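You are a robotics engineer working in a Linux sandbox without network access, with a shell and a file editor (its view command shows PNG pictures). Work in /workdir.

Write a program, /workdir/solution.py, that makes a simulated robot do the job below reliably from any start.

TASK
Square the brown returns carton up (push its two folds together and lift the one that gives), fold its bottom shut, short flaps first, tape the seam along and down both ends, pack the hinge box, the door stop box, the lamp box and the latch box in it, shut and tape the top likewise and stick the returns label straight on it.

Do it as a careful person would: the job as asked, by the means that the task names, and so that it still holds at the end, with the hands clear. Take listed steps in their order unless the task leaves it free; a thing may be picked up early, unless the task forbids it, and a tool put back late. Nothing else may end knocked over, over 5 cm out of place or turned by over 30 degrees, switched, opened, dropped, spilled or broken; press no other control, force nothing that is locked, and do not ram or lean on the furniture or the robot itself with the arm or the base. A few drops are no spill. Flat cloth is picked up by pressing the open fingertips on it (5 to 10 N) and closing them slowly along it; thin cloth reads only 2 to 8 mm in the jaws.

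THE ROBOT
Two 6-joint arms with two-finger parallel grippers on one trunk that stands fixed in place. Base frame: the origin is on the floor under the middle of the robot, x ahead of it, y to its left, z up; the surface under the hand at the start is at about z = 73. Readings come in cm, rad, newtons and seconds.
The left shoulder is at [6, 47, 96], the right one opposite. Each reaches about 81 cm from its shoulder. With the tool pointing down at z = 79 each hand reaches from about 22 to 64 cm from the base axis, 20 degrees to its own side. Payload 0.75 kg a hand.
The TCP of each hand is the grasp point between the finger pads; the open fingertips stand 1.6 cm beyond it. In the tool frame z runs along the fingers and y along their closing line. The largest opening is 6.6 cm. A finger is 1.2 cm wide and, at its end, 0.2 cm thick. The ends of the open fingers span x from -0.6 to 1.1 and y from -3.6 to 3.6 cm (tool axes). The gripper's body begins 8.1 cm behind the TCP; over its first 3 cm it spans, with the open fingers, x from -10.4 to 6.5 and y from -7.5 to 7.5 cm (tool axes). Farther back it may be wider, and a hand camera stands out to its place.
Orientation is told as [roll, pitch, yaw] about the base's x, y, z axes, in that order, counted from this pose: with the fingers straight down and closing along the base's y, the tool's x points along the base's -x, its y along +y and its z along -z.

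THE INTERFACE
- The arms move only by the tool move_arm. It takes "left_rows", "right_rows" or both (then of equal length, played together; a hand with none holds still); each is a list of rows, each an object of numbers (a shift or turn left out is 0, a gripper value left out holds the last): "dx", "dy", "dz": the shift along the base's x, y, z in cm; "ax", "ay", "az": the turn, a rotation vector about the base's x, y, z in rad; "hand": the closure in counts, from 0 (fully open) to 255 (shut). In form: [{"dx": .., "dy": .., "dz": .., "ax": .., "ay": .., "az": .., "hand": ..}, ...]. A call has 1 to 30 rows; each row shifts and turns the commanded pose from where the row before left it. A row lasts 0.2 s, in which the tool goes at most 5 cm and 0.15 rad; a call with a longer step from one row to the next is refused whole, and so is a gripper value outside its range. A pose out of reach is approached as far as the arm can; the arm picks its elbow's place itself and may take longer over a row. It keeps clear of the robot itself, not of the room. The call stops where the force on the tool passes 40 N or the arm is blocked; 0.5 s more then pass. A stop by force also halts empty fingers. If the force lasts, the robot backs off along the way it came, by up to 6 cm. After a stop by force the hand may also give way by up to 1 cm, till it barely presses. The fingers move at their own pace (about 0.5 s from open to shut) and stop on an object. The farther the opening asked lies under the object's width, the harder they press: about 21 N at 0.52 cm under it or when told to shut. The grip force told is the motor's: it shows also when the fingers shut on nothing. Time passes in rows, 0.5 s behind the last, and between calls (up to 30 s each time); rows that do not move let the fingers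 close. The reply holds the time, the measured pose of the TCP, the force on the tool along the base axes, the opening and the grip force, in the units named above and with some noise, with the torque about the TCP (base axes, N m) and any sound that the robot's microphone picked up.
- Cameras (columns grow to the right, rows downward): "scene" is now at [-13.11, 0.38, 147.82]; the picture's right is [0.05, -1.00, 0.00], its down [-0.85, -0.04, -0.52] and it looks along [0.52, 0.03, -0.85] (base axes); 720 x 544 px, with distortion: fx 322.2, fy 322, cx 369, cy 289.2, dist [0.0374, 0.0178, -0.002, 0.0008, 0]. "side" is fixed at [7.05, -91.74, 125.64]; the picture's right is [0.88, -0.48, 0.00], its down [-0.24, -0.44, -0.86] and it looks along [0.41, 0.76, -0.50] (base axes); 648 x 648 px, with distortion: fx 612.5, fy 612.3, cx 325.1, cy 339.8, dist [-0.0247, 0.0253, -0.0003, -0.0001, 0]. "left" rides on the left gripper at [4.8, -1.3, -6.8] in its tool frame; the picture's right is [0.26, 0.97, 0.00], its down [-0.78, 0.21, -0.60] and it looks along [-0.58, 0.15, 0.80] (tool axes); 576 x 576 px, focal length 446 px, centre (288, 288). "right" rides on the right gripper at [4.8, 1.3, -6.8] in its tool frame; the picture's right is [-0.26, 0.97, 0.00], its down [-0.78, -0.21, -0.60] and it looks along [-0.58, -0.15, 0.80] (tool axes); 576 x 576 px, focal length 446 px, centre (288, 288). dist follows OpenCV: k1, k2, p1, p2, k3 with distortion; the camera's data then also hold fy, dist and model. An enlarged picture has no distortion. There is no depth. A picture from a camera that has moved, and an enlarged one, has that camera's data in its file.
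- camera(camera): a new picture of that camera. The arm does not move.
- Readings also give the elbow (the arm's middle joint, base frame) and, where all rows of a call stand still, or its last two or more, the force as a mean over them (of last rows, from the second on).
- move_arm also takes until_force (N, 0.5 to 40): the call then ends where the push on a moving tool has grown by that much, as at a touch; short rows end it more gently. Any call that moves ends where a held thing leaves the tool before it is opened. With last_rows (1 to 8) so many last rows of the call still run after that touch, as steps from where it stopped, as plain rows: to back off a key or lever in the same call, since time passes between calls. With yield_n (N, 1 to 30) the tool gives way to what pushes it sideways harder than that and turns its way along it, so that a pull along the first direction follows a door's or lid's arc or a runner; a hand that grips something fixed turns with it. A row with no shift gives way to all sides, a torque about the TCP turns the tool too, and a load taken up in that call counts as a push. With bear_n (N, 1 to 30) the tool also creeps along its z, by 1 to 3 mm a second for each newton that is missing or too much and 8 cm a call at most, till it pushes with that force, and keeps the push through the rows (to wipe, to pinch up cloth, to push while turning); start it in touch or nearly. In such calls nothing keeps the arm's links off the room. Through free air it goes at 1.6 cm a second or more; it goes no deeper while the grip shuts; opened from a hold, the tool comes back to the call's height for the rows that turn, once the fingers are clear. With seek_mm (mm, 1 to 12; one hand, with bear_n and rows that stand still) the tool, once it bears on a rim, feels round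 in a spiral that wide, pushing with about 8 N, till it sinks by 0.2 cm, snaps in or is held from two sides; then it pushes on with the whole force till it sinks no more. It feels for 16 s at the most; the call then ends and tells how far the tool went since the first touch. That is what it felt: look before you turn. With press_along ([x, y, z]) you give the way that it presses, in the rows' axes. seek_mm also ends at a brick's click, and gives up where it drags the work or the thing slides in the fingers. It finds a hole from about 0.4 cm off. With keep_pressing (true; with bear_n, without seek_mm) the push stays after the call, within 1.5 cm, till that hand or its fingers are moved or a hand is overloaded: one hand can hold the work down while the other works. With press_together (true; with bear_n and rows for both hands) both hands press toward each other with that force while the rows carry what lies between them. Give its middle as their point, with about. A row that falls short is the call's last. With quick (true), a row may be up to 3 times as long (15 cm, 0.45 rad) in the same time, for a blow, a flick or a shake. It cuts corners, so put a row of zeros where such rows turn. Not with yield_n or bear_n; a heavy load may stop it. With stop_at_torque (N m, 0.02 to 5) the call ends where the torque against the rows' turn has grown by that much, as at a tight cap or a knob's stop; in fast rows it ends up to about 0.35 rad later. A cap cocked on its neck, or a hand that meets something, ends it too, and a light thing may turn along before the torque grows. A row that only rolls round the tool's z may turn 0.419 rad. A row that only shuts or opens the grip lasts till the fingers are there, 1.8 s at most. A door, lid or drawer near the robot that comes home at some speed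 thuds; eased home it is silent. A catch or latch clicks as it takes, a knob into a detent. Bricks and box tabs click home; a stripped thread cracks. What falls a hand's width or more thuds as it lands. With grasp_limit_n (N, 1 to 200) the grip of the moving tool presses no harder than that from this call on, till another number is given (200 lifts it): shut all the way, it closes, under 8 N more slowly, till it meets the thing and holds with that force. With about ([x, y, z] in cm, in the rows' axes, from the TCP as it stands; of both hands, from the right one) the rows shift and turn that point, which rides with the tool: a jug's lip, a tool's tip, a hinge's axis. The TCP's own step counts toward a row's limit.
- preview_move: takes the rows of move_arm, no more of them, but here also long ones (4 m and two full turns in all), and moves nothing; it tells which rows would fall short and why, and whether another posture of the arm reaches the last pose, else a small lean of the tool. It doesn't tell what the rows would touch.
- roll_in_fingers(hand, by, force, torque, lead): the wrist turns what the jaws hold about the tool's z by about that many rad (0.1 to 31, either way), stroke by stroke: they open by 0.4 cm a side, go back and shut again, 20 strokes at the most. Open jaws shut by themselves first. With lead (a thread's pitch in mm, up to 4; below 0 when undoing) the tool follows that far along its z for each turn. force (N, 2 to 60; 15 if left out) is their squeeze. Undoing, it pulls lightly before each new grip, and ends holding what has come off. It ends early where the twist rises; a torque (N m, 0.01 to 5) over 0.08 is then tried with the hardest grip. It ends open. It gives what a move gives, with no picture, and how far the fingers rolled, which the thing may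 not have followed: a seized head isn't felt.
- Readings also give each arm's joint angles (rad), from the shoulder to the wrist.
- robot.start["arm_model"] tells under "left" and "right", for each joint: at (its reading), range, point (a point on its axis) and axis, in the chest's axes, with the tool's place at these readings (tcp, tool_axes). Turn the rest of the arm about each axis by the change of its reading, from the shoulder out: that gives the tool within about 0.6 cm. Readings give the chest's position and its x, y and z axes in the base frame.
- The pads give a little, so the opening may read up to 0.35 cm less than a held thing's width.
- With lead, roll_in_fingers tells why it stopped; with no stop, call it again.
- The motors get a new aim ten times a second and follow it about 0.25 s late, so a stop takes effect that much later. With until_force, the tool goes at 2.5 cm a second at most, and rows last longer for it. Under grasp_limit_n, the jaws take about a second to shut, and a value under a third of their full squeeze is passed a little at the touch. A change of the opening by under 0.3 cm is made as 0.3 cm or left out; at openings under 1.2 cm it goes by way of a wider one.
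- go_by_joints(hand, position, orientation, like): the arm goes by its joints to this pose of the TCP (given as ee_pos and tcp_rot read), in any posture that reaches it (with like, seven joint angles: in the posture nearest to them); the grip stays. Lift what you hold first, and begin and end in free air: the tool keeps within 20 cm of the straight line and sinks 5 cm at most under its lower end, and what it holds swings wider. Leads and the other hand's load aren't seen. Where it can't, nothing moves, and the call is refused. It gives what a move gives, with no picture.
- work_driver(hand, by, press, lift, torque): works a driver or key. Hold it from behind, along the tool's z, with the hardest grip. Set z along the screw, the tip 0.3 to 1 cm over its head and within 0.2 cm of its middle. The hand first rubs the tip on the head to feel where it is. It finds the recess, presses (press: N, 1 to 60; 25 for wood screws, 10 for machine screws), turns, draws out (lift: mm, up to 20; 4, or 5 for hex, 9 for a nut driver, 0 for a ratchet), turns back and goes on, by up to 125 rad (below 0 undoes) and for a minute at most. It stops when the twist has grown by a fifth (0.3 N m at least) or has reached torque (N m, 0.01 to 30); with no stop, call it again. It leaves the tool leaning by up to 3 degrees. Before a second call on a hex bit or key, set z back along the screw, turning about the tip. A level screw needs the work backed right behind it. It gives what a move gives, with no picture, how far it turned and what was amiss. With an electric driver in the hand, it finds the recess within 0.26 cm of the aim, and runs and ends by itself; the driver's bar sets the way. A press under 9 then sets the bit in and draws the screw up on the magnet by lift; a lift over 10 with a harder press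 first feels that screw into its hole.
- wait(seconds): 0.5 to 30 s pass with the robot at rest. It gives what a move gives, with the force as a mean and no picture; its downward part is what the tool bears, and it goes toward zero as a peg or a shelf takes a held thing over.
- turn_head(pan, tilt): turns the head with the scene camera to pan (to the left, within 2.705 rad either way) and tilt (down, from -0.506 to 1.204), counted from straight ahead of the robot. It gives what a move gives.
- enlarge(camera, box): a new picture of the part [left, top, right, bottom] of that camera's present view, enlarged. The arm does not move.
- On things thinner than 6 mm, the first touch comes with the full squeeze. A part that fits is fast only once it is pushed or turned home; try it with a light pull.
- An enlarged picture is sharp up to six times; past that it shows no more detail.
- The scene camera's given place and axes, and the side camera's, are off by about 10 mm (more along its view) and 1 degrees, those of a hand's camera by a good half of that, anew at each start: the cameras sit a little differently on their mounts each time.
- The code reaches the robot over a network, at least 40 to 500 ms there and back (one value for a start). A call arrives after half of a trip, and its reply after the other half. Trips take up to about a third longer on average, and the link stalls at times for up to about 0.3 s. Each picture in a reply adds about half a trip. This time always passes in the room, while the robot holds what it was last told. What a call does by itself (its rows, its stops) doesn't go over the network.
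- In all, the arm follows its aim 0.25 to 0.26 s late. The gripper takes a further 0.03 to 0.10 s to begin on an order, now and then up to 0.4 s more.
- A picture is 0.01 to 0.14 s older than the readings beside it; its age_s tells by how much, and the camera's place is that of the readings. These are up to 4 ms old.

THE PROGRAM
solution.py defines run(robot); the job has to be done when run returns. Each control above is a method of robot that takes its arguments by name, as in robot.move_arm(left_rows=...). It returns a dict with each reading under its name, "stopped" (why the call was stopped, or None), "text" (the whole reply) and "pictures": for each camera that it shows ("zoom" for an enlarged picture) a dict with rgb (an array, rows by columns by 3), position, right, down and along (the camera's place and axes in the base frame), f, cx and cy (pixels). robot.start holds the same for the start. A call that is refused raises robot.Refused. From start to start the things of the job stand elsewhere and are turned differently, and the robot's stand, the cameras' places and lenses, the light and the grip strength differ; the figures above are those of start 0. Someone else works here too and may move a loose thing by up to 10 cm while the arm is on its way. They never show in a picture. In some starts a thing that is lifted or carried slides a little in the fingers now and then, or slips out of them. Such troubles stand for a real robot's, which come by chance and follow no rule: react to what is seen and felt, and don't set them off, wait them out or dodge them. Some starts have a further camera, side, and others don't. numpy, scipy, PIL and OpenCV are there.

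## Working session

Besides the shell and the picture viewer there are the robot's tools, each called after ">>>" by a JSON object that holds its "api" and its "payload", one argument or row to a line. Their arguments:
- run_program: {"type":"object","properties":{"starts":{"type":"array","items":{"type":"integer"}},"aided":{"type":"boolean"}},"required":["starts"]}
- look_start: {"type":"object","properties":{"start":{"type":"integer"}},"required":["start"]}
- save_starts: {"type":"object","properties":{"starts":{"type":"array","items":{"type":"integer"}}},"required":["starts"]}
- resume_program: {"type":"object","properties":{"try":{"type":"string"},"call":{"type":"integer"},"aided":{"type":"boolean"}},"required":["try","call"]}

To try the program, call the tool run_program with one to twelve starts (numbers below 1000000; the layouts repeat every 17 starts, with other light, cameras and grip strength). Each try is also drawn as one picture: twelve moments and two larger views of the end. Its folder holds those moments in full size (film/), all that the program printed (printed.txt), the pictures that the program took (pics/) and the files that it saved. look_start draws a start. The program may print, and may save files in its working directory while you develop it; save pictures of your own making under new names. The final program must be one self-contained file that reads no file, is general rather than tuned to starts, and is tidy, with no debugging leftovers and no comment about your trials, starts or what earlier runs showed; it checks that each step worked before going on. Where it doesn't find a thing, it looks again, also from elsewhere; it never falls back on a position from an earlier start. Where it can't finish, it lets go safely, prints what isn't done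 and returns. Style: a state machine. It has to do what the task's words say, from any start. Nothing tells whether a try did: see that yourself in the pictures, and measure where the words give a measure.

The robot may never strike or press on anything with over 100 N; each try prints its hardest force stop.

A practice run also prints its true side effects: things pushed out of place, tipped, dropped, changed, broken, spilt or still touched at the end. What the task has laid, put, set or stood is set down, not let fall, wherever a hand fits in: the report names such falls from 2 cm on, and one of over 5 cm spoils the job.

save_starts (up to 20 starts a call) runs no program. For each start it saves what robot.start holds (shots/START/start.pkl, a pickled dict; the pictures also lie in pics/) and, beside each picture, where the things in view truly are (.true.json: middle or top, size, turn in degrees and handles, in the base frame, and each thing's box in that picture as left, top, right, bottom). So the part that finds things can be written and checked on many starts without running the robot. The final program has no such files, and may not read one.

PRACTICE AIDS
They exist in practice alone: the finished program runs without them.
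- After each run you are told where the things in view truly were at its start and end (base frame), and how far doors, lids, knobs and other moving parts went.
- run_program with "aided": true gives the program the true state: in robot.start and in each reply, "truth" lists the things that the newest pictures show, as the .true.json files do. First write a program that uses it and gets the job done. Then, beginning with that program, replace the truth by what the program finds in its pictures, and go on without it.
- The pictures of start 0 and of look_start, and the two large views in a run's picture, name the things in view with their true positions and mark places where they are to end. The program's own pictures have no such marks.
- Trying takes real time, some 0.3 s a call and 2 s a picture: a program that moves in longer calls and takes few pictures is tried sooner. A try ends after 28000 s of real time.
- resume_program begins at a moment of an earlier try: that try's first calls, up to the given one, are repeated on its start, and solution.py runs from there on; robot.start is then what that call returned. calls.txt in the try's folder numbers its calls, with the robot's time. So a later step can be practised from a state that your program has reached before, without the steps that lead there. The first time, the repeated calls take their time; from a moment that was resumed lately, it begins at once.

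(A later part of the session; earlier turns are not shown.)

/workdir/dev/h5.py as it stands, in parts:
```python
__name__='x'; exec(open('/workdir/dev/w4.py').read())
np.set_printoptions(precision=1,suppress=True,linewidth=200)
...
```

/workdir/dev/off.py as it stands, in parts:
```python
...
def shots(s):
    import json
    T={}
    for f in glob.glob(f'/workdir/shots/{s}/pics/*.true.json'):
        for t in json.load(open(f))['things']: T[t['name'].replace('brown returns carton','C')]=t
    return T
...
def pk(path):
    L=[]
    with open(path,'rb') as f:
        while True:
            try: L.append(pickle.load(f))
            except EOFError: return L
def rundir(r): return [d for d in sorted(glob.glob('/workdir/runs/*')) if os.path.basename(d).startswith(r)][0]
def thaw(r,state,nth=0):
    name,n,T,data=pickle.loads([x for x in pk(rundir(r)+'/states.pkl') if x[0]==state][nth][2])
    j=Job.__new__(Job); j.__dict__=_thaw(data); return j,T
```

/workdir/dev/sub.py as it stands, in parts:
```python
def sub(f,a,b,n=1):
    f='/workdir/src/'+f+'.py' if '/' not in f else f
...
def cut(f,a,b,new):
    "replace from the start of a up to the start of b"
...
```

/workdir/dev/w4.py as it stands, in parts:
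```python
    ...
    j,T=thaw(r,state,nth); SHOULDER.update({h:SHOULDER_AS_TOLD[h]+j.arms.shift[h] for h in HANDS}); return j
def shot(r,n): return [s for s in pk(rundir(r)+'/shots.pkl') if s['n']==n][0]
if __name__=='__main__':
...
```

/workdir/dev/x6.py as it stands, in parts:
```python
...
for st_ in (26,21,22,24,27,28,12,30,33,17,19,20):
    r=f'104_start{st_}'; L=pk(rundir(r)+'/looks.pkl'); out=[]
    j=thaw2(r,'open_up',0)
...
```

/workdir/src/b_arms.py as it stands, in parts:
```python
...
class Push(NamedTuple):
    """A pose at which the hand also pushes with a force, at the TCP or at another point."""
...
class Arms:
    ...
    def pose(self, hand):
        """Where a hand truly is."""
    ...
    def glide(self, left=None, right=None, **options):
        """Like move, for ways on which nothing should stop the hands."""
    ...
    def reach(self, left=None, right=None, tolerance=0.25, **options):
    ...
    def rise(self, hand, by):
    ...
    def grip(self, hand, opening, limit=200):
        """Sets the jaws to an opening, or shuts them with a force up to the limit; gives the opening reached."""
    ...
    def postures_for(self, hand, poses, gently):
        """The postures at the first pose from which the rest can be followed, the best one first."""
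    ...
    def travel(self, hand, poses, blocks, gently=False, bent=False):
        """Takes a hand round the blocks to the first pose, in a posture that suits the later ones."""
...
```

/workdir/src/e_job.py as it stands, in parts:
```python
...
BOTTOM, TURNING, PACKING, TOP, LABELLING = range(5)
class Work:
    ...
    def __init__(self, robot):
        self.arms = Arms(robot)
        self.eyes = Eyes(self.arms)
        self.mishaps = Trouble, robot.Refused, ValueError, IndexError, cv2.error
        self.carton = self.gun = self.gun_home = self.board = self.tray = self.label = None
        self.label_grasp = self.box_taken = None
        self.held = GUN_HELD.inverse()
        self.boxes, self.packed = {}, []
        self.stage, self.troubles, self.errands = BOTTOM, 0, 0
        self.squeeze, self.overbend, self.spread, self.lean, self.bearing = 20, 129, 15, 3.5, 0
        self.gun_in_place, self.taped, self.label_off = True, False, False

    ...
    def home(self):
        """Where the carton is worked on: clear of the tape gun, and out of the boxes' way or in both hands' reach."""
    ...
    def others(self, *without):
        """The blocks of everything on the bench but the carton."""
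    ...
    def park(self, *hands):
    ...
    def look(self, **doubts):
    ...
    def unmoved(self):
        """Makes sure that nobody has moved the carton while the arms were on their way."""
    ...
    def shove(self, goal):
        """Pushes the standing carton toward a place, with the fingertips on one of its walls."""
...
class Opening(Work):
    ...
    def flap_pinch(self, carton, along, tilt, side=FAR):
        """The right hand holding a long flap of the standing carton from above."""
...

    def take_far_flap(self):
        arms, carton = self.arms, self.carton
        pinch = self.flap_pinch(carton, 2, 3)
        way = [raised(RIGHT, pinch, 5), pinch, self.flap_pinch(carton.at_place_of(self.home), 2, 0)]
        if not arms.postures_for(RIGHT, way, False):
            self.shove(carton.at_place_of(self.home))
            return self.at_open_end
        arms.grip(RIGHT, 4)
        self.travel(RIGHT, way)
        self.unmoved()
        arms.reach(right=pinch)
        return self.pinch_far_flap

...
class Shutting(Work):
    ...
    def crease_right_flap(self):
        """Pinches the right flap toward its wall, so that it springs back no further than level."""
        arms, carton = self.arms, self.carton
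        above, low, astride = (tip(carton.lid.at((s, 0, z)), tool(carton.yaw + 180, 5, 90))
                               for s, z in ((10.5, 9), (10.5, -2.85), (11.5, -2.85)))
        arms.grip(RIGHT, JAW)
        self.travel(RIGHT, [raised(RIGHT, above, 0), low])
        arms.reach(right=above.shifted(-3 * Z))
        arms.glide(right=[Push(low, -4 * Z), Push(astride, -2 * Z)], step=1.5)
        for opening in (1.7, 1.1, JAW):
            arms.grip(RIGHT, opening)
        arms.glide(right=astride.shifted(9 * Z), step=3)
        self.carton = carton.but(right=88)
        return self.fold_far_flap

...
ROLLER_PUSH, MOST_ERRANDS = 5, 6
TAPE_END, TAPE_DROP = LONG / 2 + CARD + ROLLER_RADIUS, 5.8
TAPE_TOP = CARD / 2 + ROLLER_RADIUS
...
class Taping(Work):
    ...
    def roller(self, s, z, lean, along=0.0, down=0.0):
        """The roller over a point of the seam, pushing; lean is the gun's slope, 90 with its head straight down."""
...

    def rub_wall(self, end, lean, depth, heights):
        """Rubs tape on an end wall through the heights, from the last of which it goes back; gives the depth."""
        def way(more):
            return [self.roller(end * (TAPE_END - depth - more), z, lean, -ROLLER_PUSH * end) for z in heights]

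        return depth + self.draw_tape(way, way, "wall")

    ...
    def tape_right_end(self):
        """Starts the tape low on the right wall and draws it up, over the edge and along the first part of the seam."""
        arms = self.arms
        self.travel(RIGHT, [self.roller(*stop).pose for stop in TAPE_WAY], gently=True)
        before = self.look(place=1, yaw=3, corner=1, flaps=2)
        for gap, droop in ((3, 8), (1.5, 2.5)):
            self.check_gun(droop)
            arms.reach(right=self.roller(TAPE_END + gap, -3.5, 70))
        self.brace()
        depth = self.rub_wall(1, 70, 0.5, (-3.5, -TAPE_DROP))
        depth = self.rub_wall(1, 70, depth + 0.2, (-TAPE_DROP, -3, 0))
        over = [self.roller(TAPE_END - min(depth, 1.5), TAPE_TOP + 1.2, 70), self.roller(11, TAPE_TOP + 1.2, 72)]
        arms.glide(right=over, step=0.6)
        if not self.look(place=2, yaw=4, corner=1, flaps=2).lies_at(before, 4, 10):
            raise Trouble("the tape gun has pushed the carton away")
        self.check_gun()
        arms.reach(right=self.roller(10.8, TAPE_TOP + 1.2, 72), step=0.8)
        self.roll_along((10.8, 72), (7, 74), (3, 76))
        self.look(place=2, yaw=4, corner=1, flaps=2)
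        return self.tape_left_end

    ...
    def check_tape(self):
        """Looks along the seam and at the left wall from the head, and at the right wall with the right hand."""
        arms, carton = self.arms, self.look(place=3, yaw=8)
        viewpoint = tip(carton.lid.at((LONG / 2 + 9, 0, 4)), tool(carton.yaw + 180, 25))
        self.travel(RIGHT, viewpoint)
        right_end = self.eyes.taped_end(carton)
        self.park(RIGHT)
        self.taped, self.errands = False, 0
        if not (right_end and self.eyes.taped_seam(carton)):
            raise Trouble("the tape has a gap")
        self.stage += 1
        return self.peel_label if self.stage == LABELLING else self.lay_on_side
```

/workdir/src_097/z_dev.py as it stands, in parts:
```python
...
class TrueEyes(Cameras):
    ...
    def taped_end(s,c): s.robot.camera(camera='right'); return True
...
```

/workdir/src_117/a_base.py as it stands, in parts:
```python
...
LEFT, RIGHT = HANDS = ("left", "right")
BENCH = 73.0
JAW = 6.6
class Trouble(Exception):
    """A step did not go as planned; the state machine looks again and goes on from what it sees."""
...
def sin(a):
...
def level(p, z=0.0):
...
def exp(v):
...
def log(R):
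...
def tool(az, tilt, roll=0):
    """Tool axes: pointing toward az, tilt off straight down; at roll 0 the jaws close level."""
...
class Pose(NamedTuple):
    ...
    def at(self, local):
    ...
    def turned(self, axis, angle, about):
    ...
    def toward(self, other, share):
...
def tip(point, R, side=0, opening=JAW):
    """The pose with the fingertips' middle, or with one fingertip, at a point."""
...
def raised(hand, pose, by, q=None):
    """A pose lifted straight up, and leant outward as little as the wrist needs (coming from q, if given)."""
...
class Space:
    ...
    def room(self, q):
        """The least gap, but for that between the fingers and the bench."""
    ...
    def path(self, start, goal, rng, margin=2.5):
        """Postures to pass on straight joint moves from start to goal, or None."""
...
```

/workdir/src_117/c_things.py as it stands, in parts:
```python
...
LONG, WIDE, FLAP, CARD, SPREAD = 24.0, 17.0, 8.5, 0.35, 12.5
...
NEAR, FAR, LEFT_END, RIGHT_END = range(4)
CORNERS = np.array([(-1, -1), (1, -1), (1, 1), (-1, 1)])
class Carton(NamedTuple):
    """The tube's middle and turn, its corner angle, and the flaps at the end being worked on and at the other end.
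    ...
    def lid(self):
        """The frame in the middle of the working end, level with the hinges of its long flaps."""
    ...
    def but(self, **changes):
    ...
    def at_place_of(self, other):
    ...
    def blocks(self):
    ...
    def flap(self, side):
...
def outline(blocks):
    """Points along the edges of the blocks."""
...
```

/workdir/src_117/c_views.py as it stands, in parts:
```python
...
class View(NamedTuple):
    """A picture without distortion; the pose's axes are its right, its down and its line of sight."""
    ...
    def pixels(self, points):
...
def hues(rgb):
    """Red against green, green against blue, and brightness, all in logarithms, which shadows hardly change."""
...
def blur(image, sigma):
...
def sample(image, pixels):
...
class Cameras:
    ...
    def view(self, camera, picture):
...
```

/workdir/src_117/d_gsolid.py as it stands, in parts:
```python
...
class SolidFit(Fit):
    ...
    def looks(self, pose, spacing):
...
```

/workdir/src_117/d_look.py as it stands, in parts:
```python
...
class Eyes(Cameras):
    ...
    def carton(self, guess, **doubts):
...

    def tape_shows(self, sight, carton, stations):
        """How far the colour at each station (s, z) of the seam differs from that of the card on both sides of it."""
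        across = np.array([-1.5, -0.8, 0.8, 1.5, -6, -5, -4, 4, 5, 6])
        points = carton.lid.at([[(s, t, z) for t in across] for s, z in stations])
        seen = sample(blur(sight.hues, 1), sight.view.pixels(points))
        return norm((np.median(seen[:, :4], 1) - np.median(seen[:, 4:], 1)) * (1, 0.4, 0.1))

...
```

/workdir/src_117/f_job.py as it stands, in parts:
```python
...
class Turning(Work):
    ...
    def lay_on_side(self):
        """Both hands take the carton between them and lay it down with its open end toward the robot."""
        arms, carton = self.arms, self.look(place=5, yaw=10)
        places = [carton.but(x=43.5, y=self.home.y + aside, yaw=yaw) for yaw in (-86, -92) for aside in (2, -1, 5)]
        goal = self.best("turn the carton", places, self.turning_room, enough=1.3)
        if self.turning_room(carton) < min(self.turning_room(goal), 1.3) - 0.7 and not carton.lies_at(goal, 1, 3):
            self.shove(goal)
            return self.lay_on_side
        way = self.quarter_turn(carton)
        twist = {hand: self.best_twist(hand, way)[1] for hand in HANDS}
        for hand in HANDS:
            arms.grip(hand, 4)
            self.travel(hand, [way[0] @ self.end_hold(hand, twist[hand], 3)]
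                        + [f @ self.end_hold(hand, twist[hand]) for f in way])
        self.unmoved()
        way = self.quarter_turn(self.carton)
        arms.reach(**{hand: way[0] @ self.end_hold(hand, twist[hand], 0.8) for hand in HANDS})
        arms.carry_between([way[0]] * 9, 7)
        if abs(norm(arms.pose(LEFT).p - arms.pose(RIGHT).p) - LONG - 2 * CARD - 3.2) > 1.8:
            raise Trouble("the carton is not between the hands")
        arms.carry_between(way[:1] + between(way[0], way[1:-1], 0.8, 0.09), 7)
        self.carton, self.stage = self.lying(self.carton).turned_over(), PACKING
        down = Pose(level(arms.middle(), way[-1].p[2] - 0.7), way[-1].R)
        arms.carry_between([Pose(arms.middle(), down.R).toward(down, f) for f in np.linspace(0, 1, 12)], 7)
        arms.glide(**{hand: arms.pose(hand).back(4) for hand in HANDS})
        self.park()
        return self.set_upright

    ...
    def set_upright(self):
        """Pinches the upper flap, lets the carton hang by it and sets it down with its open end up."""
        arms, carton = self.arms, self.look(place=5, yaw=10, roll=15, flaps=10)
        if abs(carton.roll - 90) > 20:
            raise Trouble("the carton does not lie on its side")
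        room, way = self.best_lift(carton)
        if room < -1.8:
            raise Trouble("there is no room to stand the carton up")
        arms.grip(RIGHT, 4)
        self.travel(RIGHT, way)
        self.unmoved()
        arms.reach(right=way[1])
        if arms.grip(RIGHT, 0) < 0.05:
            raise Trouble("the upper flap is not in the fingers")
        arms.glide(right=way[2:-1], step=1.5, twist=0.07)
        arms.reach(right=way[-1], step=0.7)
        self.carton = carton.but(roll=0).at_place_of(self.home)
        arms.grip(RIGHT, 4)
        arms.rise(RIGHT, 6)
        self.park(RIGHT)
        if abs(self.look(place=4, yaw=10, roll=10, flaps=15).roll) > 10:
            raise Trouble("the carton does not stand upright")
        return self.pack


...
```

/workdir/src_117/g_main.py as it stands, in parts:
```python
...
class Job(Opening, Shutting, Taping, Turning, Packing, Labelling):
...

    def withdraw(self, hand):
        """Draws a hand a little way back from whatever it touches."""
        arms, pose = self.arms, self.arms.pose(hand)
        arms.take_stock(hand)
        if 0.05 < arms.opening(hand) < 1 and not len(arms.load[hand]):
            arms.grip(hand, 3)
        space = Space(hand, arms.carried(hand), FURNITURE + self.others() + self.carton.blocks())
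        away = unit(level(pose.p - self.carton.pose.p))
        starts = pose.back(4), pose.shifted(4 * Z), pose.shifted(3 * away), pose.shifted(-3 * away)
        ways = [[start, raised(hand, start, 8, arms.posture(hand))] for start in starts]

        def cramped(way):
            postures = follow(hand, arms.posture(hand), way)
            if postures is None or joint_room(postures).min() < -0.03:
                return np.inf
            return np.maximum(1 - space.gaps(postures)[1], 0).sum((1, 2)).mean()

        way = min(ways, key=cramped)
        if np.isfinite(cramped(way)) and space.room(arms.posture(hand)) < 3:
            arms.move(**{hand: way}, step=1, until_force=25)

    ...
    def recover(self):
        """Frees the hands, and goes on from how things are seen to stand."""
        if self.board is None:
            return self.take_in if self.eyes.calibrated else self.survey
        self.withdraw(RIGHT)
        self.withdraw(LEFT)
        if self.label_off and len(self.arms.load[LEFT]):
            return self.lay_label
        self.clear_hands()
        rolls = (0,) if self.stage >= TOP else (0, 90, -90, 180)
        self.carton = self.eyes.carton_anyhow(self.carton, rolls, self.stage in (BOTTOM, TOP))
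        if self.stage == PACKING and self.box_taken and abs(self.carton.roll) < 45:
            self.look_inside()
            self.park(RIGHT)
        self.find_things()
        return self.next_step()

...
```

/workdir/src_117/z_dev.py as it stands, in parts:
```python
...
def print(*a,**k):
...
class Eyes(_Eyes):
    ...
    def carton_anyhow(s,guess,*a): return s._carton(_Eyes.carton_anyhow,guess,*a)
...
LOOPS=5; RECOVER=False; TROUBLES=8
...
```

```bash
cd /workdir && cat dev/off.py | head -60; cat runs/117_start55/pics/640_zoom.json; ls runs | grep -c start; ls runs/104_start12 runs/113_start* | head -30; cat src/c_views.py | sed -n 1,110p
```

```text
# offline: load the program's modules with a stub robot
import glob,pickle,os,sys,tempfile
os.chdir(tempfile.mkdtemp())
exec(''.join(open(f).read() for f in sorted(glob.glob('/workdir/src/*.py'))))
print=builtins.print
def shots(s):
    import json
    T={}
    for f in glob.glob(f'/workdir/shots/{s}/pics/*.true.json'):
        for t in json.load(open(f))['things']: T[t['name'].replace('brown returns carton','C')]=t
    return T
class Stub:
    class Refused(Exception): pass
    def __init__(s,n=0): s.start=pickle.load(open(f'/workdir/shots/{n}/start.pkl','rb'))
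def pk(path):
    L=[]
    with open(path,'rb') as f:
        while True:
            try: L.append(pickle.load(f))
            except EOFError: return L
def rundir(r): return [d for d in sorted(glob.glob('/workdir/runs/*')) if os.path.basename(d).startswith(r)][0]
def thaw(r,state,nth=0):
    name,n,T,data=pickle.loads([x for x in pk(rundir(r)+'/states.pkl') if x[0]==state][nth][2])
    j=Job.__new__(Job); j.__dict__=_thaw(data); return j,T
{"position": [-12.39, -1.69, 148.81], "right": [-0.2002, -0.9797, 0.0], "down": [-0.7679, 0.1569, -0.621], "along": [0.6085, -0.1244, -0.7838], "f": 1029.4, "cx": 329.3, "cy": 338.8, "age_s": 0.027}219
runs/104_start12:
cal.pkl
calls.txt
film
film.png
log.txt
looks.pkl
pics
printed.txt
shots.pkl
solution.py
states.pkl

runs/113_start35:
calls.txt
film
film.png
pics
printed.txt
solution.py

runs/113_start38:
calls.txt
film
film.png
pics
printed.txt
solution.py

runs/113_start39:


# ---------------------------------------------------------------- the cameras

HEAD = (-0.2, 0.9)
PARK = {LEFT: Pose(np.array([27, 50, 101.0]), tool(0, 10)), RIGHT: Pose(np.array([27, -54, 101.0]), tool(0, 10))}
SURVEY_POSTURES = {
    LEFT: ((0.9, 0.5, 1.3, -0.1, 1.2, -0.6), (1.3, 0.4, 1.9, -1.4, 0.8, -0.8), (0.8, 0.8, 0.8, 0, 1.5, 0.9),
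           (1.0, 0.2, 1.7, 0, 1.2, 0.9), (0.4, -0.1, 2.1, 0.8, 0.8, 1.4), (0.8, -0.2, 2.4, 2.3, -0.6, 0.7)),
    RIGHT: ((1.0, 0.5, 1.0, -0.1, 1.5, -1.0), (0.7, 0.6, 1.0, 0.1, 1.2, -2.4), (1.4, 0.1, 2.2, -0.9, 1.5, -1.0),
            (0.9, 0.7, 0.7, 0.2, 1.7, 1.1), (1.2, -0.2, 2.6, 1.3, -0.4, 1.2), (0.5, -0.1, 2.3, 0.9, 0.7, 0.5))}
UNSEEN = [block((45, 0, 78), (60, 160, 10)), block((68, -20, 90), (14, 70, 40))]


def nudge(x):
    return Pose(x[:3], exp(x[3:6]))


class View(NamedTuple):
    """A picture without distortion; the pose's axes are its right, its down and its line of sight."""
    rgb: np.ndarray
    pose: Pose
    f: float
    centre: np.ndarray

    def pixels(self, points):
        local = self.pose.local(points)
        return local[..., :2] / np.maximum(local[..., 2:], 0.1) * self.f + self.centre

    def on_level(self, pixels, z):
        """Where the rays through the pixels meet a height."""
        pixels = np.asarray(pixels, float)
        rays = np.concatenate([(pixels - self.centre) / self.f, np.ones_like(pixels[..., :1])], -1) @ self.pose.R.T
        return self.pose.p + rays * (z - self.pose.p[2]) / np.minimum(rays[..., 2:], -1e-3)

    def shows(self, pixels, margin=0):
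        return ((pixels >= margin) & (pixels < np.array(self.rgb.shape[1::-1]) - 1 - margin)).all(-1)


def hues(rgb):
    """Red against green, green against blue, and brightness, all in logarithms, which shadows hardly change."""
    r, g, b = cv2.split(np.log(np.float32(rgb) + 3))
    return np.stack([r - g, g - b, (r + g + b) / 3], -1)


def blur(image, sigma):
    return cv2.GaussianBlur(np.float32(image), (0, 0), sigma)


def sample(image, pixels):
    if not np.size(pixels):
        return np.zeros(np.shape(pixels)[:-1] + image.shape[2:], np.float32)
    return cv2.remap(image, np.float32(pixels), None, cv2.INTER_LINEAR)


def bench_tint(views):
    """The hues of the bench's well-lit wood, as a camera renders them."""
    grid, seen = np.moveaxis(np.mgrid[30:75, -55:55, BENCH:BENCH + 1][..., 0], 0, -1), []
    for view in views:
        pixels = view.pixels(grid)
        seen.append(sample(hues(blur(view.rgb, 2)), pixels)[view.shows(pixels)])
    seen = np.concatenate(seen)
    wood = seen[(seen[:, 0] > 0.04) & (seen[:, 0] < 0.3) & (seen[:, 1] > 0.12)]
    if len(wood) < 100:
        raise Trouble("the bench is not in view")
    return np.median(wood[wood[:, 2] >= np.median(wood[:, 2])], 0)


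def grain_marks(view):
    """Marks in the bench's grain, found in the picture as if it were seen from above: pixels and descriptors."""
    corners = view.on_level((CORNERS + 1) / 2 * view.rgb.shape[1::-1], BENCH)[:, :2]
    low, high = np.clip([corners.min(0), corners.max(0)], (20, -70), (85, 70))
    grid = np.moveaxis(np.mgrid[low[0]:high[0] + 1:0.1, low[1]:high[1] + 1:0.1, BENCH:BENCH + 1][..., 0], 0, -1)
    pixels = view.pixels(grid).astype(np.float32)
    light = cv2.remap(np.log(view.rgb.mean(-1, dtype=np.float32) + 8), pixels, None, cv2.INTER_LINEAR,
                      borderMode=cv2.BORDER_REPLICATE)
    grain = np.clip(128 + 700 * (blur(light, 0.9) - blur(light, 6)), 0, 255)
    marks, descriptors = cv2.SIFT_create(1800).detectAndCompute(grain.astype(np.uint8), np.uint8(view.shows(pixels, 6)))
    if descriptors is None:
        return np.zeros((0, 2)), np.zeros((0, 128), np.float32)
    return view.pixels([(*(low + 0.1 * np.array(mark.pt[::-1])), BENCH) for mark in marks]), descriptors


def match_grain(view, places, known):
    """Pixels of a hand's picture and the places on the bench that they show, of those that agree on one pose."""
    pixels, descriptors = grain_marks(view)
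    near = np.flatnonzero(view.shows(view.pixels(places), -60))
    if min(len(pixels), len(near)) < 30:
        return None
    pairs = [(a.queryIdx, near[a.trainIdx]) for a, b in cv2.BFMatcher().knnMatch(descriptors, known[near], 2)
             if a.distance < 0.82 * b.distance]
    pairs = np.array([(i, j) for i, j in pairs if norm(view.on_level(pixels[i], BENCH) - places[j]) < 10], int)
    if len(pairs) < 30:
        return None
    pixels, places = pixels[pairs[:, 0]], places[pairs[:, 1]]
    agree = np.flatnonzero(cv2.findHomography(places[:, :2], pixels, cv2.RANSAC, 2.5)[1])
    if len(agree) < 25:
        return None
    agree = agree[np.argsort(pixels[agree, 0])][np.linspace(0, len(agree) - 1, 30).astype(int)]
    return pixels[agree], places[agree]


class Cameras:
    """Takes pictures, and finds out how the cameras truly sit and how far the joints' readings are off."""

    def __init__(self, arms):
        self.arms, self.rng = arms, np.random.default_rng(0)
        self.mounts = {camera: nudge(np.zeros(6)) for camera in ("scene", *HANDS)}
        self.head = self.lens = self.size = None
        self.tints, self.calibrated = {}, False
```

```bash
cd /workdir && sed -n 110,150p src/c_views.py; cat > dev/u1.py <<'EOF'
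__name__='x'; exec(open('/workdir/dev/w4.py').read())
import json
from PIL import Image
def patches(view,c):
    mid=np.mean([b.pose.p for b in c.blocks()[:6]],0)
    pts=np.concatenate([b.pose.at(np.c_[CORNERS*b.half[:2],np.zeros(4)]) for b in c.blocks()[:8]])
    a=(pts@c.m); b=(pts@c.e)
    mid=(a.max()+a.min())/2*c.m+(b.max()+b.min())/2*c.e
    light=hues(blur(view.rgb,1.5))[...,2]
    top=[[mid+s*c.e+t*c.m+(BENCH+18)*Z for s in np.linspace(-8,8,9)] for t in (-5,-2.5,0,2.5,5)]
    front=[[mid+s*c.e-9*c.m+(BENCH+z)*Z for s in np.linspace(-8,8,9)] for z in (5,8,11,14)]
    return np.median(sample(light,view.pixels(np.array(top))),1),np.median(sample(light,view.pixels(np.array(front))),1)
for r in sorted(glob.glob('/workdir/runs/104_start*')):
    r=os.path.basename(r)
    S=pk(rundir(r)+'/states.pkl'); sh=pk(rundir(r)+'/shots.pkl')
    for st in ('set_upright','pack'):
        L=[x for x in S if x[0]==st]
        if not L: continue
        j,T=thaw(r,st,0); n=L[0][1]
        s=[s for s in sh if s['n']>n and s.get('view') is not None] 
        if not s: print(r,st,n,sh[0].keys()); break
    break
print(sh[5].keys())
EOF
python3 dev/u1.py; grep -n "shots" src/z_dev.py
```

```text
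        self.tints, self.calibrated = {}, False

    def view(self, camera, picture):
        pose = Pose(np.array(picture["position"], float),
                    exp(log(np.array([picture[axis] for axis in ("right", "down", "along")], float).T)))
        if camera in HANDS:
            pose = self.arms.pose(camera) @ self.arms.read_pose(camera).inverse() @ pose
        return View(np.asarray(picture["rgb"]), pose @ self.mounts[camera], picture["f"],
                    np.array([picture["cx"], picture["cy"]]) - 0.5)

    def picture(self, camera):
        return self.view(camera, self.arms.robot.camera(camera=camera)["pictures"][camera])

    def turn_head(self, pan, tilt):
        if self.head != (pan, tilt):
            self.arms.call("turn_head", pan=pan, tilt=tilt)
            self.arms.wait()
            whole = self.picture("scene")
            self.head, self.lens, self.size = (pan, tilt), whole._replace(rgb=None), whole.rgb.shape[1::-1]

    def close_up(self, middle, radius):
        """The head's enlarged picture of a ball round a point."""
        half = self.lens.f * radius / self.lens.pose.local(middle)[2] * np.array([1.32, 1])
        box = np.clip(self.lens.pixels(middle) + np.outer([-1, 1], half), 0, self.size).astype(int)
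        if (box[1] - box[0]).min() < 20:
            box = np.array([(0, 0), self.size])
        return self.view("scene", self.arms.robot.enlarge(camera="scene", box=box.ravel().tolist())["pictures"]["zoom"])

    def calibrate(self):
        """Each hand's camera looks at the bench from several postures; all pictures then have to agree on its grain."""
        arms, sightings = self.arms, []
        self.turn_head(*HEAD)
        tiles = [self.close_up((x, y, BENCH), 16) for x in (36, 62) for y in (-44, -15, 14, 43)]
        marks = [grain_marks(tile) for tile in tiles]
        places = np.concatenate([tile.on_level(pixels, BENCH) for tile, (pixels, _) in zip(tiles, marks)])
        _, once = np.unique((places[:, :2] / 0.3).round(), axis=0, return_index=True)
        places, known = places[once], np.concatenate([descriptors for _, descriptors in marks])[once]
        self.tints["scene"] = bench_tint(tiles)
        for hand in HANDS:
            views = []
            for q in SURVEY_POSTURES[hand]:
104_start12 set_upright 692 dict_keys(['n', 'state', 'call', 'args', 'truth', 'reply'])
dict_keys(['n', 'state', 'call', 'args', 'truth', 'reply'])
26:                with open('shots.pkl','ab') as o: pickle.dump(dict(n=s.n,state=s.state,call=name,args=k,truth=r.get('truth'),reply={a:b for a,b in s.reply.items() if a.startswith(('left_','right_'))}),o)
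```

```bash
cd /workdir && cat > dev/u1.py <<'EOF'
__name__='x'; exec(open('/workdir/dev/w4.py').read())
import json
from PIL import Image
def load(f):
    d=json.load(open(f[:-4]+'.json'))
    return View(np.array(Image.open(f).convert('RGB')),Pose(np.array(d['position']),exp(log(np.array([d[a] for a in ('right','down','along')]).T))),d['f'],np.array([d['cx'],d['cy']])-0.5)
def patches(view,c):
    pts=outline(c.blocks()[:8])
    a=(pts@c.m); b=(pts@c.e)
    mid=(a.max()+a.min())/2*c.m+(b.max()+b.min())/2*c.e
    light=hues(blur(view.rgb,1.5))[...,2]
    top=[[mid+s*c.e+t*c.m+(BENCH+18)*Z for s in np.linspace(-8,8,9)] for t in (-5,-2.5,0,2.5,5)]
    front=[[mid+s*c.e-9*c.m+(BENCH+z)*Z for s in np.linspace(-8,8,9)] for z in (5,8,11,14)]
    return np.median(sample(light,view.pixels(np.array(top))),1),np.median(sample(light,view.pixels(np.array(front))),1)
np.set_printoptions(precision=2,suppress=True)
print(pk(rundir('104_start12')+'/looks.pkl')[3] if 0 else '')
for r in sorted(glob.glob('/workdir/runs/104_start*'))+sorted(glob.glob('/workdir/runs/099_start*')):
    r=os.path.basename(r); d=rundir(r)
    S=pk(d+'/states.pkl'); sh=pk(d+'/shots.pkl')
    pics=sorted(glob.glob(d+'/pics/*_zoom.png'),key=lambda f:int(os.path.basename(f).split('_')[0]))
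    zs=[s for s in sh if s['call']=='enlarge']
    if len(zs)!=len(pics): print(r,'mismatch',len(zs),len(pics)); continue
    for st in ('set_upright','pack'):
        L=[x for x in S if x[0]==st]
        if not L: continue
        j,T=thaw(r,st,0); n=L[0][1]
        i=[k for k,s in enumerate(zs) if s['n']>=n][0]
        v=load(pics[i]); v=v._replace(pose=v.pose@j.eyes.mounts['scene'])
        t,f=patches(v,j.carton); k=j.eyes.tints['scene'][2]
        print(r,st[:4],'roll %4.0f'%j.carton.roll,t-k,f-k,'%.2f'%(np.median(t)-np.median(f)))
v=load('/workdir/runs/117_start55/pics/640_zoom.png')
print(patches(v,Carton(45,-20,-86,90)))
EOF
python3 dev/u1.py
```

```text
104_start12 set_ roll   90 [-0.24 -0.22 -0.27 -0.26 -0.22] [-1.66 -2.02 -2.25 -2.34] 1.90
104_start12 pack roll   -0 [-1.42 -1.51 -2.12 -1.9  -0.63] [-0.5  -0.52 -0.54 -0.58] -0.99
104_start17 set_ roll   90 [-0.25 -0.23 -0.28 -0.25 -0.2 ] [-1.51 -1.88 -2.16 -2.32] 1.77
104_start17 pack roll   -0 [-1.46 -1.49 -1.83 -1.88 -0.55] [-0.46 -0.46 -0.5  -0.51] -1.01
104_start19 set_ roll   90 [-0.21 -0.21 -0.28 -0.26 -0.22] [-1.69 -1.84 -2.01 -2.35] 1.70
104_start19 pack roll   -1 [-1.47 -1.52 -2.1  -1.74 -0.64] [-0.47 -0.49 -0.54 -0.57] -1.01
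104_start20 set_ roll   90 [-0.28 -0.29 -0.36 -0.26 -0.24] [-1.06 -1.19 -2.23 -2.33] 1.43
104_start20 pack roll   -0 [-1.44 -1.5  -1.92 -1.85 -0.7 ] [-0.55 -0.56 -0.61 -0.61] -0.92
104_start21 set_ roll   90 [-0.13 -0.12 -0.2  -0.14 -0.12] [-1.57 -1.7  -1.86 -2.11] 1.66
104_start21 pack roll    0 [-1.36 -1.46 -1.88 -1.85 -0.49] [-0.36 -0.37 -0.42 -0.43] -1.06
104_start22 set_ roll   90 [-0.17 -0.18 -0.23 -0.16 -0.14] [-1.62 -1.85 -2.06 -2.34] 1.79
104_start22 pack roll   -0 [-1.41 -1.5  -2.   -1.74 -0.58] [-0.44 -0.45 -0.51 -0.54] -1.02
104_start24 set_ roll   90 [-0.27 -0.29 -0.3  -0.25 -0.24] [-1.86 -1.98 -2.29 -2.44] 1.87
104_start24 pack roll    0 [-1.51 -1.58 -2.17 -1.87 -0.64] [-0.51 -0.53 -0.58 -0.61] -1.03
104_start27 set_ roll   90 [-0.22 -0.21 -0.23 -0.2  -0.16] [-1.87 -2.15 -2.32 -2.41] 2.03
104_start27 pack roll   -0 [-1.47 -1.59 -2.2  -1.79 -0.66] [-0.51 -0.52 -0.55 -0.58] -1.05
104_start28 set_ roll   90 [-0.15 -0.16 -0.2  -0.18 -0.13] [-0.86 -1.64 -2.05 -2.28] 1.68
104_start28 pack roll   -0 [-1.43 -1.61 -2.23 -1.77 -0.57] [-0.46 -0.47 -0.52 -0.52] -1.11
104_start30 set_ roll   90 [-0.12 -0.14 -0.28 -0.13 -0.11] [-0.9  -1.61 -2.05 -2.13] 1.70
104_start30 pack roll   -0 [-1.36 -1.44 -1.95 -1.56 -0.54] [-0.38 -0.39 -0.44 -0.44] -1.03
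099_start0 set_ roll   90 [-0.28 -0.26 -0.33 -0.29 -0.24] [-1.63 -1.88 -2.18 -2.38] 1.76
099_start0 pack roll   -0 [-1.5  -1.58 -1.9  -1.91 -0.56] [-0.44 -0.45 -0.49 -0.52] -1.11
099_start1 set_ roll   90 [-0.29 -0.28 -0.31 -0.29 -0.05] [-2.25 -2.45 -0.35 -0.42] 1.05
099_start1 pack roll   -0 [-1.51 -1.6  -2.17 -1.79 -0.61] [-0.46 -0.48 -0.52 -0.56] -1.11
099_start14 set_ roll   90 [-0.19 -0.2  -0.25 -0.25 -0.21] [-1.73 -1.94 -2.2  -2.42] 1.86
099_start14 pack roll   -0 [-1.42 -1.51 -1.87 -1.67 -0.56] [-0.43 -0.43 -0.47 -0.51] -1.07
099_start15 set_ roll   90 [-0.19 -0.23 -0.21 -0.16 -0.16] [-2.07 -2.19 -2.23 -0.76] 1.94
099_start15 pack roll   -0 [-1.4  -1.51 -1.91 -1.67 -0.56] [-0.44 -0.47 -0.52 -0.53] -1.01
099_start2 set_ roll   90 [-0.28 -0.28 -0.34 -0.33 -0.32] [-1.69 -1.99 -2.29 -2.4 ] 1.82
099_start2 pack roll    0 [-1.6  -1.68 -1.97 -2.01 -0.73] [-0.5  -0.51 -0.58 -0.61] -1.13
099_start3 set_ roll   90 [-0.92 -1.41 -2.03 -1.72 -1.41] [-0.62 -1.24 -1.14 -1.07] -0.31
099_start3 pack roll    0 [-4.87 -4.87 -4.87 -4.87 -4.87] [-4.87 -4.87 -4.87 -4.87] 0.00
099_start6 set_ roll   90 [-0.16 -0.17 -0.25 -0.17 -0.14] [-1.55 -1.73 -1.92 -2.2 ] 1.66
099_start6 pack roll   -0 [-1.38 -1.54 -1.87 -1.68 -0.63] [-0.47 -0.48 -0.52 -0.57] -1.05
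099_start8 set_ roll   90 [-0.12 -0.12 -0.23 -0.16 -0.14] [-1.3  -1.66 -2.   -2.12] 1.69
099_start8 pack roll   -0 [-1.37 -1.59 -2.08 -1.6  -0.7 ] [-0.53 -0.59 -0.66 -0.69] -0.97
(array([3.98, 4.  , 3.97, 2.96, 3.31], dtype=float32), array([4.56, 4.48, 4.34, 3.82], dtype=float32))
```

```bash
cd /workdir && grep -n "def room" -A22 src/b_arms.py; grep -n "def postures_for" -A14 src/b_arms.py; grep -n "^import\|^from" src/a_base.py; cat dev/sub.py; cat final.sh; cat dev/mx.py | head -30
```

```text
75:    def room(self, hand, poses, blocks, opening=JAW, other=None):
76-        """How well a hand can go through the poses: its least gap, or less where a joint comes near its end."""
77-        space = Space(hand, self.carried(hand, opening), FURNITURE + list(blocks), other)
78-        ways = [follow(hand, q, poses[1:]) for q in inverse(hand, poses[0])]
79-        return max((min(space.room(way), 12 * joint_room(way).min()) for way in ways if way is not None), default=-99)
80-
81-    def leeway(self, hand, poses, bent=False):
82-        """How far the joints stay from their ends, and the wrist from being straight, on the way through the poses.
83-
84-        With bent, only the posture counts in which the wrist is bent forward.
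85-        """
86-        ways = [follow(hand, q, poses[1:]) for q in inverse(hand, poses[0]) if q[4] > 0 or not bent]
87-        return max((min(joint_room(way).min(), abs(way[:, 4]).min()) for way in ways if way is not None), default=-1)
88-
89-    def call(self, name, **arguments):
90-        try:
91-            self.reply = getattr(self.robot, name)(**arguments)
92-        except self.robot.Refused as refusal:
93-            raise Refusal(f"{name} was refused: {refusal}")
94-        lines = self.reply["text"].splitlines()
95-        self.sounds += " ".join(line for line in lines if line.startswith("heard"))
96-        return self.reply["stopped"] or next((line for line in lines if "out of reach" in line), None)
97-
230:    def postures_for(self, hand, poses, gently):
231-        """The postures at the first pose from which the rest can be followed, the best one first."""
232-        rated, now = [], self.posture(hand)
233-        for q in inverse(hand, poses[0]):
234-            way = follow(hand, q, poses[1:])
235-            if way is not None and joint_room(way).min() > 0:
236-                jump = abs(np.diff(way, axis=0)).max(initial=0)
237-                effort = abs(q - now).sum() + 3 * (q[4] * now[4] < 0) * gently
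238-                cost = 0.3 * max(jump - 0.3, 0) + (0.06 if gently else 0.02) * effort
239-                rated.append((min(joint_room(way).min(), 0.4) - cost, q))
240-        return [q for _, q in sorted(rated, key=lambda r: -r[0])]
241-
242-    def travel(self, hand, poses, blocks, gently=False, bent=False):
243-        """Takes a hand round the blocks to the first pose, in a posture that suits the later ones."""
244-        poses = [poses] if isinstance(poses, Pose) else poses
5:import itertools
6:from collections import Counter
7:from typing import NamedTuple
9:import cv2
10:import numpy as np
11:from scipy.optimize import least_squares
12:from scipy.spatial.transform import Rotation
def sub(f,a,b,n=1):
    f='/workdir/src/'+f+'.py' if '/' not in f else f
    s=open(f).read(); assert a in s,(f,a); open(f,'w').write(s.replace(a,b) if n==0 else s.replace(a,b,n))
def cut(f,a,b,new):
    "replace from the start of a up to the start of b"
    f='/workdir/src/'+f+'.py' if '/' not in f else f
    s=open(f).read(); i=s.index(a); j=s.index(b,i+1) if b else len(s); open(f,'w').write(s[:i]+new+s[j:])
#!/bin/bash
cat /workdir/src/[a-g]*.py > /workdir/solution.py && python3 -c "compile(open('/workdir/solution.py').read(),'s','exec')" && wc -l /workdir/solution.py
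# mx.py [RUN STATE [NTH]] : solution.py = src/* + dev/cfg.py; with RUN, prepared for resuming at that state. EYES=1 uses the real eyes
import sys,glob,pickle,os
fs=[f for f in sorted(glob.glob('/workdir/src/*.py'))]
s=''.join(open(f).read() for f in fs)+open('/workdir/dev/cfg.py').read()
if len(sys.argv)>2:
    d=[d for d in sorted(glob.glob('/workdir/runs/*')) if os.path.basename(d).startswith(sys.argv[1])][0]; L=[]
    with open(d+'/states.pkl','rb') as f:
        while True:
            try: L.append(pickle.load(f))
            except EOFError: break
    name,n,b=[x for x in L if x[0]==sys.argv[2]][int(sys.argv[3]) if len(sys.argv)>3 else 0]
    s+=f'\nRESUME={b!r}\n'; t=[l for l in open(d+'/log.txt') if l.startswith(f'== {name} n={n} ')][0].split('t=')[1].strip(); print('resume',os.path.basename(d),'spy',n,'t',t,[l.strip() for l in open(d+'/calls.txt') if abs(float(l.split()[1])-float(t))<.75 and abs(int(l.split()[0])-n)<12])
open('/workdir/solution.py','w').write(s); compile(s,'s','exec')
```

```bash
cd /workdir && cat > dev/p120.py <<'EOF'
exec(open('/workdir/dev/sub.py').read())
# 1a: upright or lying
sub('d_look','''    def tape_shows(self, sight, carton, stations):''','''    def mouth_seen(self, carton):
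        """The open carton looks much the same upright and on its side; its mouth is the darker of its top and front."""
        rim = (outline(carton.blocks()[:8]) - carton.pose.p) @ carton.m
        middle = level(carton.pose.p, BENCH) + (rim.min() + rim.max()) / 2 * carton.m
        sight = self.sight("scene", middle + 9 * Z, 24)
        across = np.linspace(-8, 8, 9)[:, None] * carton.e
        top, front = (np.median(sample(sight.hues[..., 2], sight.view.pixels(middle + np.array(rows)))) for rows in (
            [across + t * carton.m + 18 * Z for t in (-5, -2.5, 0, 2.5)], [across - 9 * carton.m + z * Z for z in (5, 8, 11)]))
        if (top < front) == (abs(carton.roll) < 45):
            return carton
        x, y, _ = middle + (top > front) * FLAP / 2 * carton.m
        return self.carton(carton.but(x=x, y=y, roll=90 * (top > front)), place=4, yaw=10, flaps=15)

    def tape_shows(self, sight, carton, stations):''')
sub('f_job','''        arms, carton = self.arms, self.look(place=5, yaw=10, roll=15, flaps=10)
        if abs(carton.roll - 90) > 20:
''','''        self.carton = self.eyes.mouth_seen(self.look(place=5, yaw=10, roll=15, flaps=10))
        arms, carton = self.arms, self.carton
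        if abs(carton.roll) < 10:
            return self.pack
        if abs(carton.roll - 90) > 20:
''')
# 1b: near flap
sub('e_job','''        if not arms.postures_for(RIGHT, way, False):
            self.shove(carton.at_place_of(self.home))
            return self.at_open_end
''','''        if not arms.postures_for(RIGHT, way, False):
            (self.draw_nearer if carton.x > self.home.x + 7 else self.shove)(carton.at_place_of(self.home))
            return self.at_open_end
''')
sub('e_job','''    def take_far_flap(self):''','''    def draw_nearer(self, goal):
        """Draws a carton that stands too far out halfway to a place, by its near flap."""
        arms, halfway = self.arms, self.carton.toward(goal, 0.5)
        pinch, end = (self.flap_pinch(carton, 2, 8, NEAR) for carton in (self.carton, halfway))
        arms.grip(RIGHT, 4)
        self.travel(RIGHT, [raised(RIGHT, pinch, 5), pinch, end])
        self.unmoved()
        arms.reach(right=pinch)
        arms.grip(RIGHT, 0)
        arms.glide(right=end, step=1, twist=0.05)
        arms.grip(RIGHT, 4)
        arms.rise(RIGHT, 6)
        self.carton = halfway
        self.park(RIGHT)

    def take_far_flap(self):''')
# 2: crease
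cut('e_job','''        above, low, astride = (tip(carton.lid.at((s, 0, z)), tool(carton.yaw + 180, 5, 90))''','''        for opening in (1.7, 1.1, JAW):''','''        if carton.right < 25:
            raise Trouble("the right flap has sprung back")
        first = max(LONG / 2 - (FLAP - 2.2) * sin(min(carton.right, 90)) + JAW / 2, 10.5)
        above, touching, over, low, astride = (
            tip(carton.lid.at((s, 0, z)), tool(carton.yaw + 180, 5, 90))
            for s, z in ((first, 9.5), (first, 6.5), (10.5, 3.5), (10.5, -2.85), (11.5, -2.85)))
        arms.grip(RIGHT, JAW)
        self.travel(RIGHT, [raised(RIGHT, above, 0), low])
        arms.reach(right=touching)
        arms.glide(right=[Push(over, -3 * Z), Push(low, -4 * Z), Push(astride, -2 * Z)], step=1.5)
''')
sub('g_main','''            return self.take_in if self.eyes.calibrated else self.survey
        self.withdraw(RIGHT)
''','''            return self.take_in if self.eyes.calibrated else self.survey
        with suppress(Trouble):
            seen = self.seek_carton()
            if abs(seen.roll - self.carton.roll) < 45:
                self.carton = self.carton.at_place_of(seen)
        self.withdraw(RIGHT)
''')
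sub('g_main','''        rolls = (0,) if self.stage >= TOP else (0, 90, -90, 180)
        self.carton = self.eyes.carton_anyhow(self.carton, rolls, self.stage in (BOTTOM, TOP))
''','''        self.carton = self.seek_carton()
        if self.stage == PACKING and -45 < self.carton.roll < 135:
            self.carton = self.eyes.mouth_seen(self.carton)
''')
sub('g_main','''    def withdraw(self, hand):''','''    def seek_carton(self):
        rolls = (0,) if self.stage >= TOP else (0, 90, -90, 180)
        return self.eyes.carton_anyhow(self.carton, rolls, self.stage in (BOTTOM, TOP))

    def withdraw(self, hand):''')
sub('a_base','from collections import Counter\n','from collections import Counter\nfrom contextlib import suppress\n')
# 3: check_tape
cut('e_job','''        arms, carton = self.arms, self.look(place=3, yaw=8)
        viewpoint =''','''        right_end = self.eyes.taped_end(carton)''','''        carton = self.look(place=5, yaw=10)
        square_on = tip(carton.lid.at((LONG / 2 + 9, 0, 4)), tool(carton.yaw + 180, 25))
        viewpoints = (square_on.turned(Z, -skew, carton.lid.at(LONG / 2 * X)) for skew in (0, 15, 30, 45, -20))
        viewpoint = next((pose for pose in viewpoints if self.arms.room(RIGHT, [pose], self.others()) > 0.5), None)
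        if viewpoint is None:
            self.shove(carton.at_place_of(self.home))
            return self.check_tape
        self.travel(RIGHT, viewpoint)
''')
sub('e_job','''            raise Trouble("the tape has a gap")''','''            self.slant = min(self.slant + 0.06, 0.25)
            raise Trouble("the tape has a gap")''')
# 4: slant
sub('e_job','''    def rub_wall(self, end, lean, depth, heights):
        """Rubs tape on an end wall through the heights, from the last of which it goes back; gives the depth."""
        def way(more):
            return [self.roller(end * (TAPE_END - depth - more), z, lean, -ROLLER_PUSH * end) for z in heights]
''','''    def rub_wall(self, end, lean, depth, heights, slant=0.0):
        """Rubs tape on an end wall through the heights, from the last of which it goes back; gives the depth.

        With a slant the roller goes deeper toward the top, where the wall gives more.
        """
        def way(more):
            return [self.roller(end * (TAPE_END - depth - more - slant * (z + TAPE_DROP)), z, lean, -ROLLER_PUSH * end)
                    for z in heights]
''')
sub('e_job','''        depth = self.rub_wall(1, 70, depth + 0.2, (-TAPE_DROP, -3, 0))
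        over = [self.roller(TAPE_END - min(depth, 1.5), TAPE_TOP + 1.2, 70)''','''        depth = self.rub_wall(1, 70, depth + 0.2, (-TAPE_DROP, -3, 0), self.slant) + self.slant * TAPE_DROP
        over = [self.roller(TAPE_END - min(depth, 2), TAPE_TOP + 1.2, 70)''')
sub('e_job','''        self.squeeze, self.overbend, self.spread, self.lean, self.bearing = 20, 129, 15, 3.5, 0
''','''        self.squeeze, self.overbend, self.spread, self.lean, self.bearing, self.slant = 20, 129, 15, 3.5, 0, 0.1
''')
EOF
python3 dev/p120.py && python3 dev/names.py; grep -n "def sin\|^def cos\|sin =" src/a_base.py; sed -n 1,150p src/z_dev.py | grep -n "thaw\|RESUME"
```

```text
undefined set() {'_replace'}
unused ['run']
long [1527] 2905
27:def sin(a):
31:def cos(a):
38:BOTH=False; RENAME={}; FILM={}; CAM='side'; TRACE=(); STOP=None; RESUME=None; HOOK={}
123:    if RESUME:
124:        name,robot.n,robot.T,data=pickle.loads(RESUME); job=Job.__new__(Job); job.__dict__=_thaw(data); name=RENAME.get(name,name); job.arms.robot=robot; robot.reply=job.arms.reply; [job.__dict__.setdefault(k,v) for k,v in Job(robot).__dict__.items()]; job.arms.__dict__.setdefault('shift',{h:np.zeros(3) for h in HANDS}); SHOULDER.update({h:SHOULDER_AS_TOLD[h]+job.arms.shift[h] for h in HANDS})
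150:def _thaw(b): return _U(io.BytesIO(b)).load()
```

```bash
cd /workdir && cat > dev/p121.py <<'EOF'
exec(open('/workdir/dev/sub.py').read())
cut('d_look','''        across = np.linspace(-8, 8, 9)[:, None] * carton.e''','''        if (top < front) ==''','''        line = middle + np.linspace(-8, 8, 9)[:, None] * carton.e
        faces = ([line + t * carton.m + 18 * Z for t in (-5, -2.5, 0, 2.5)],
                 [line - 9 * carton.m + z * Z for z in (5, 8, 11)])
        top, front = (np.median(sample(sight.hues[..., 2], sight.view.pixels(np.array(face)))) for face in faces)
''')
sub('e_job','((first, 9.5), (first','((first, 9), (first')
EOF
python3 dev/p121.py && python3 dev/names.py; sed -n 112,148p src/z_dev.py
cat > dev/cfg.py <<'EOF'
STOP='stow'; LOOPS=14; RECOVER=True; TROUBLES=4
_once=[0]
def _h(job):
    if _once[0]: return
    _once[0]=1
    job.look(place=3,yaw=8)
    job.shove(job.carton.but(x=46,yaw=-85)); job.look(place=5,yaw=10); print('A',job.carton)
    c=job.carton
    job.carton=c.but(roll=90,x=c.x+4.2)
    print('next',job.set_upright().__name__,job.carton)
    for i in range(2):
        try: job.shove(job.carton.but(x=56,yaw=-85))
        except Trouble as t: print(t)
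        job.look(place=5,yaw=10); print('B',job.carton)
HOOK={'pack':_h}
EOF
python3 dev/mx.py 104_start12 pack 0
```

```text
undefined set() {'_replace'}
unused ['run']
long [] 2906
        r=_Eyes.contents(s,c); print(f'    inside n={s.robot.n}',r); return r
_label_error=Job.label_error
def _le(s):
    e=_label_error(s); print('    label off',e and (_f(e.p[:2]),round(float(azimuth(e.R[:,0])),1))); return e
Job.label_error=_le
_steady=Job.steady
def _st(s,o):
    _steady(s,o); a=s.arms; print('    steady',s.carton.lid.local(a.pose(LEFT).at(1.6*Z)).round(2).tolist(),'P',a.goal[LEFT].force[2],'F',a.force(LEFT))
Job.steady=_st
def run(robot):
    robot=Spy(robot)
    if RESUME:
        name,robot.n,robot.T,data=pickle.loads(RESUME); job=Job.__new__(Job); job.__dict__=_thaw(data); name=RENAME.get(name,name); job.arms.robot=robot; robot.reply=job.arms.reply; [job.__dict__.setdefault(k,v) for k,v in Job(robot).__dict__.items()]; job.arms.__dict__.setdefault('shift',{h:np.zeros(3) for h in HANDS}); SHOULDER.update({h:SHOULDER_AS_TOLD[h]+job.arms.shift[h] for h in HANDS})
    else: name='survey'; job=Job(robot)
    robot.job=job; state=getattr(job,name); counts={}
    try:
        while state:
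            name=robot.state=state.__name__; counts[name]=counts.get(name,0)+1
            job.eyes.overviews={}; job.arms.robot=None; job.mishaps=None; job.arms.reply={k:v for k,v in job.arms.reply.items() if k not in('pictures','truth','arm_model')}
            with open('states.pkl','ab') as o: pickle.dump((name,robot.n,pickle.dumps((name,robot.n,robot.T,_freeze(job.__dict__)))),o)
            job.arms.robot=robot; job.mishaps=(Trouble,)
            print(f'== {name} n={robot.n} t={robot.t}')
            if STOP and STOP(name,job) or counts[name]>LOOPS or job.troubles>TROUBLES: break
            if name in HOOK: HOOK[name](job)
            state=job.step(state) if RECOVER else state()
    except Exception:
        print('FAILED',''.join(traceback.format_exc().splitlines(True)[-9:])); snap(robot,(40,-15,85),34)
        for h in HANDS: st(job.arms,h)
    raise RuntimeError('development build')
LOOPS=5; RECOVER=False; TROUBLES=8
import io
class _P(pickle.Pickler):
    def persistent_id(s,o):
        return o.__name__ if isinstance(o,type) and globals().get(o.__name__) is o and o.__module__==Pose.__module__ else None
class _U(pickle.Unpickler):
    def persistent_load(s,n): return globals()[n]
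def _freeze(o):
resume 104_start12 spy 710 t 1173.2 ['709 1173.2 s go_by_joints', '710 1173.4 s enlarge']
```

```bash
cd /workdir && sed -i "s/^STOP='stow'/STOP=lambda n,j: n in('stow','hand_over')/" dev/cfg.py && python3 dev/mx.py 104_start12 pack 0; grep -n "enlarge\|camera" runs/104_start12/calls.txt | sed -n '/^70[5-9]\|^71[0-3]/p'; sed -n 707,713p runs/104_start12/calls.txt; grep -n "== pack" runs/104_start12/log.txt | head -2
```

```text
resume 104_start12 spy 710 t 1173.2 ['709 1173.2 s go_by_joints', '710 1173.4 s enlarge']
710:710 1173.4 s enlarge
711:711 1174.5 s enlarge
712:712 1175.7 s enlarge
707 1169.6 s move_arm
708 1170.9 s move_arm
709 1173.2 s go_by_joints
710 1173.4 s enlarge
711 1174.5 s enlarge
712 1175.7 s enlarge
713 1177.2 s move_arm
263:== pack n=710 t=1173.2
268:== pack n=732 t=1212.2
```

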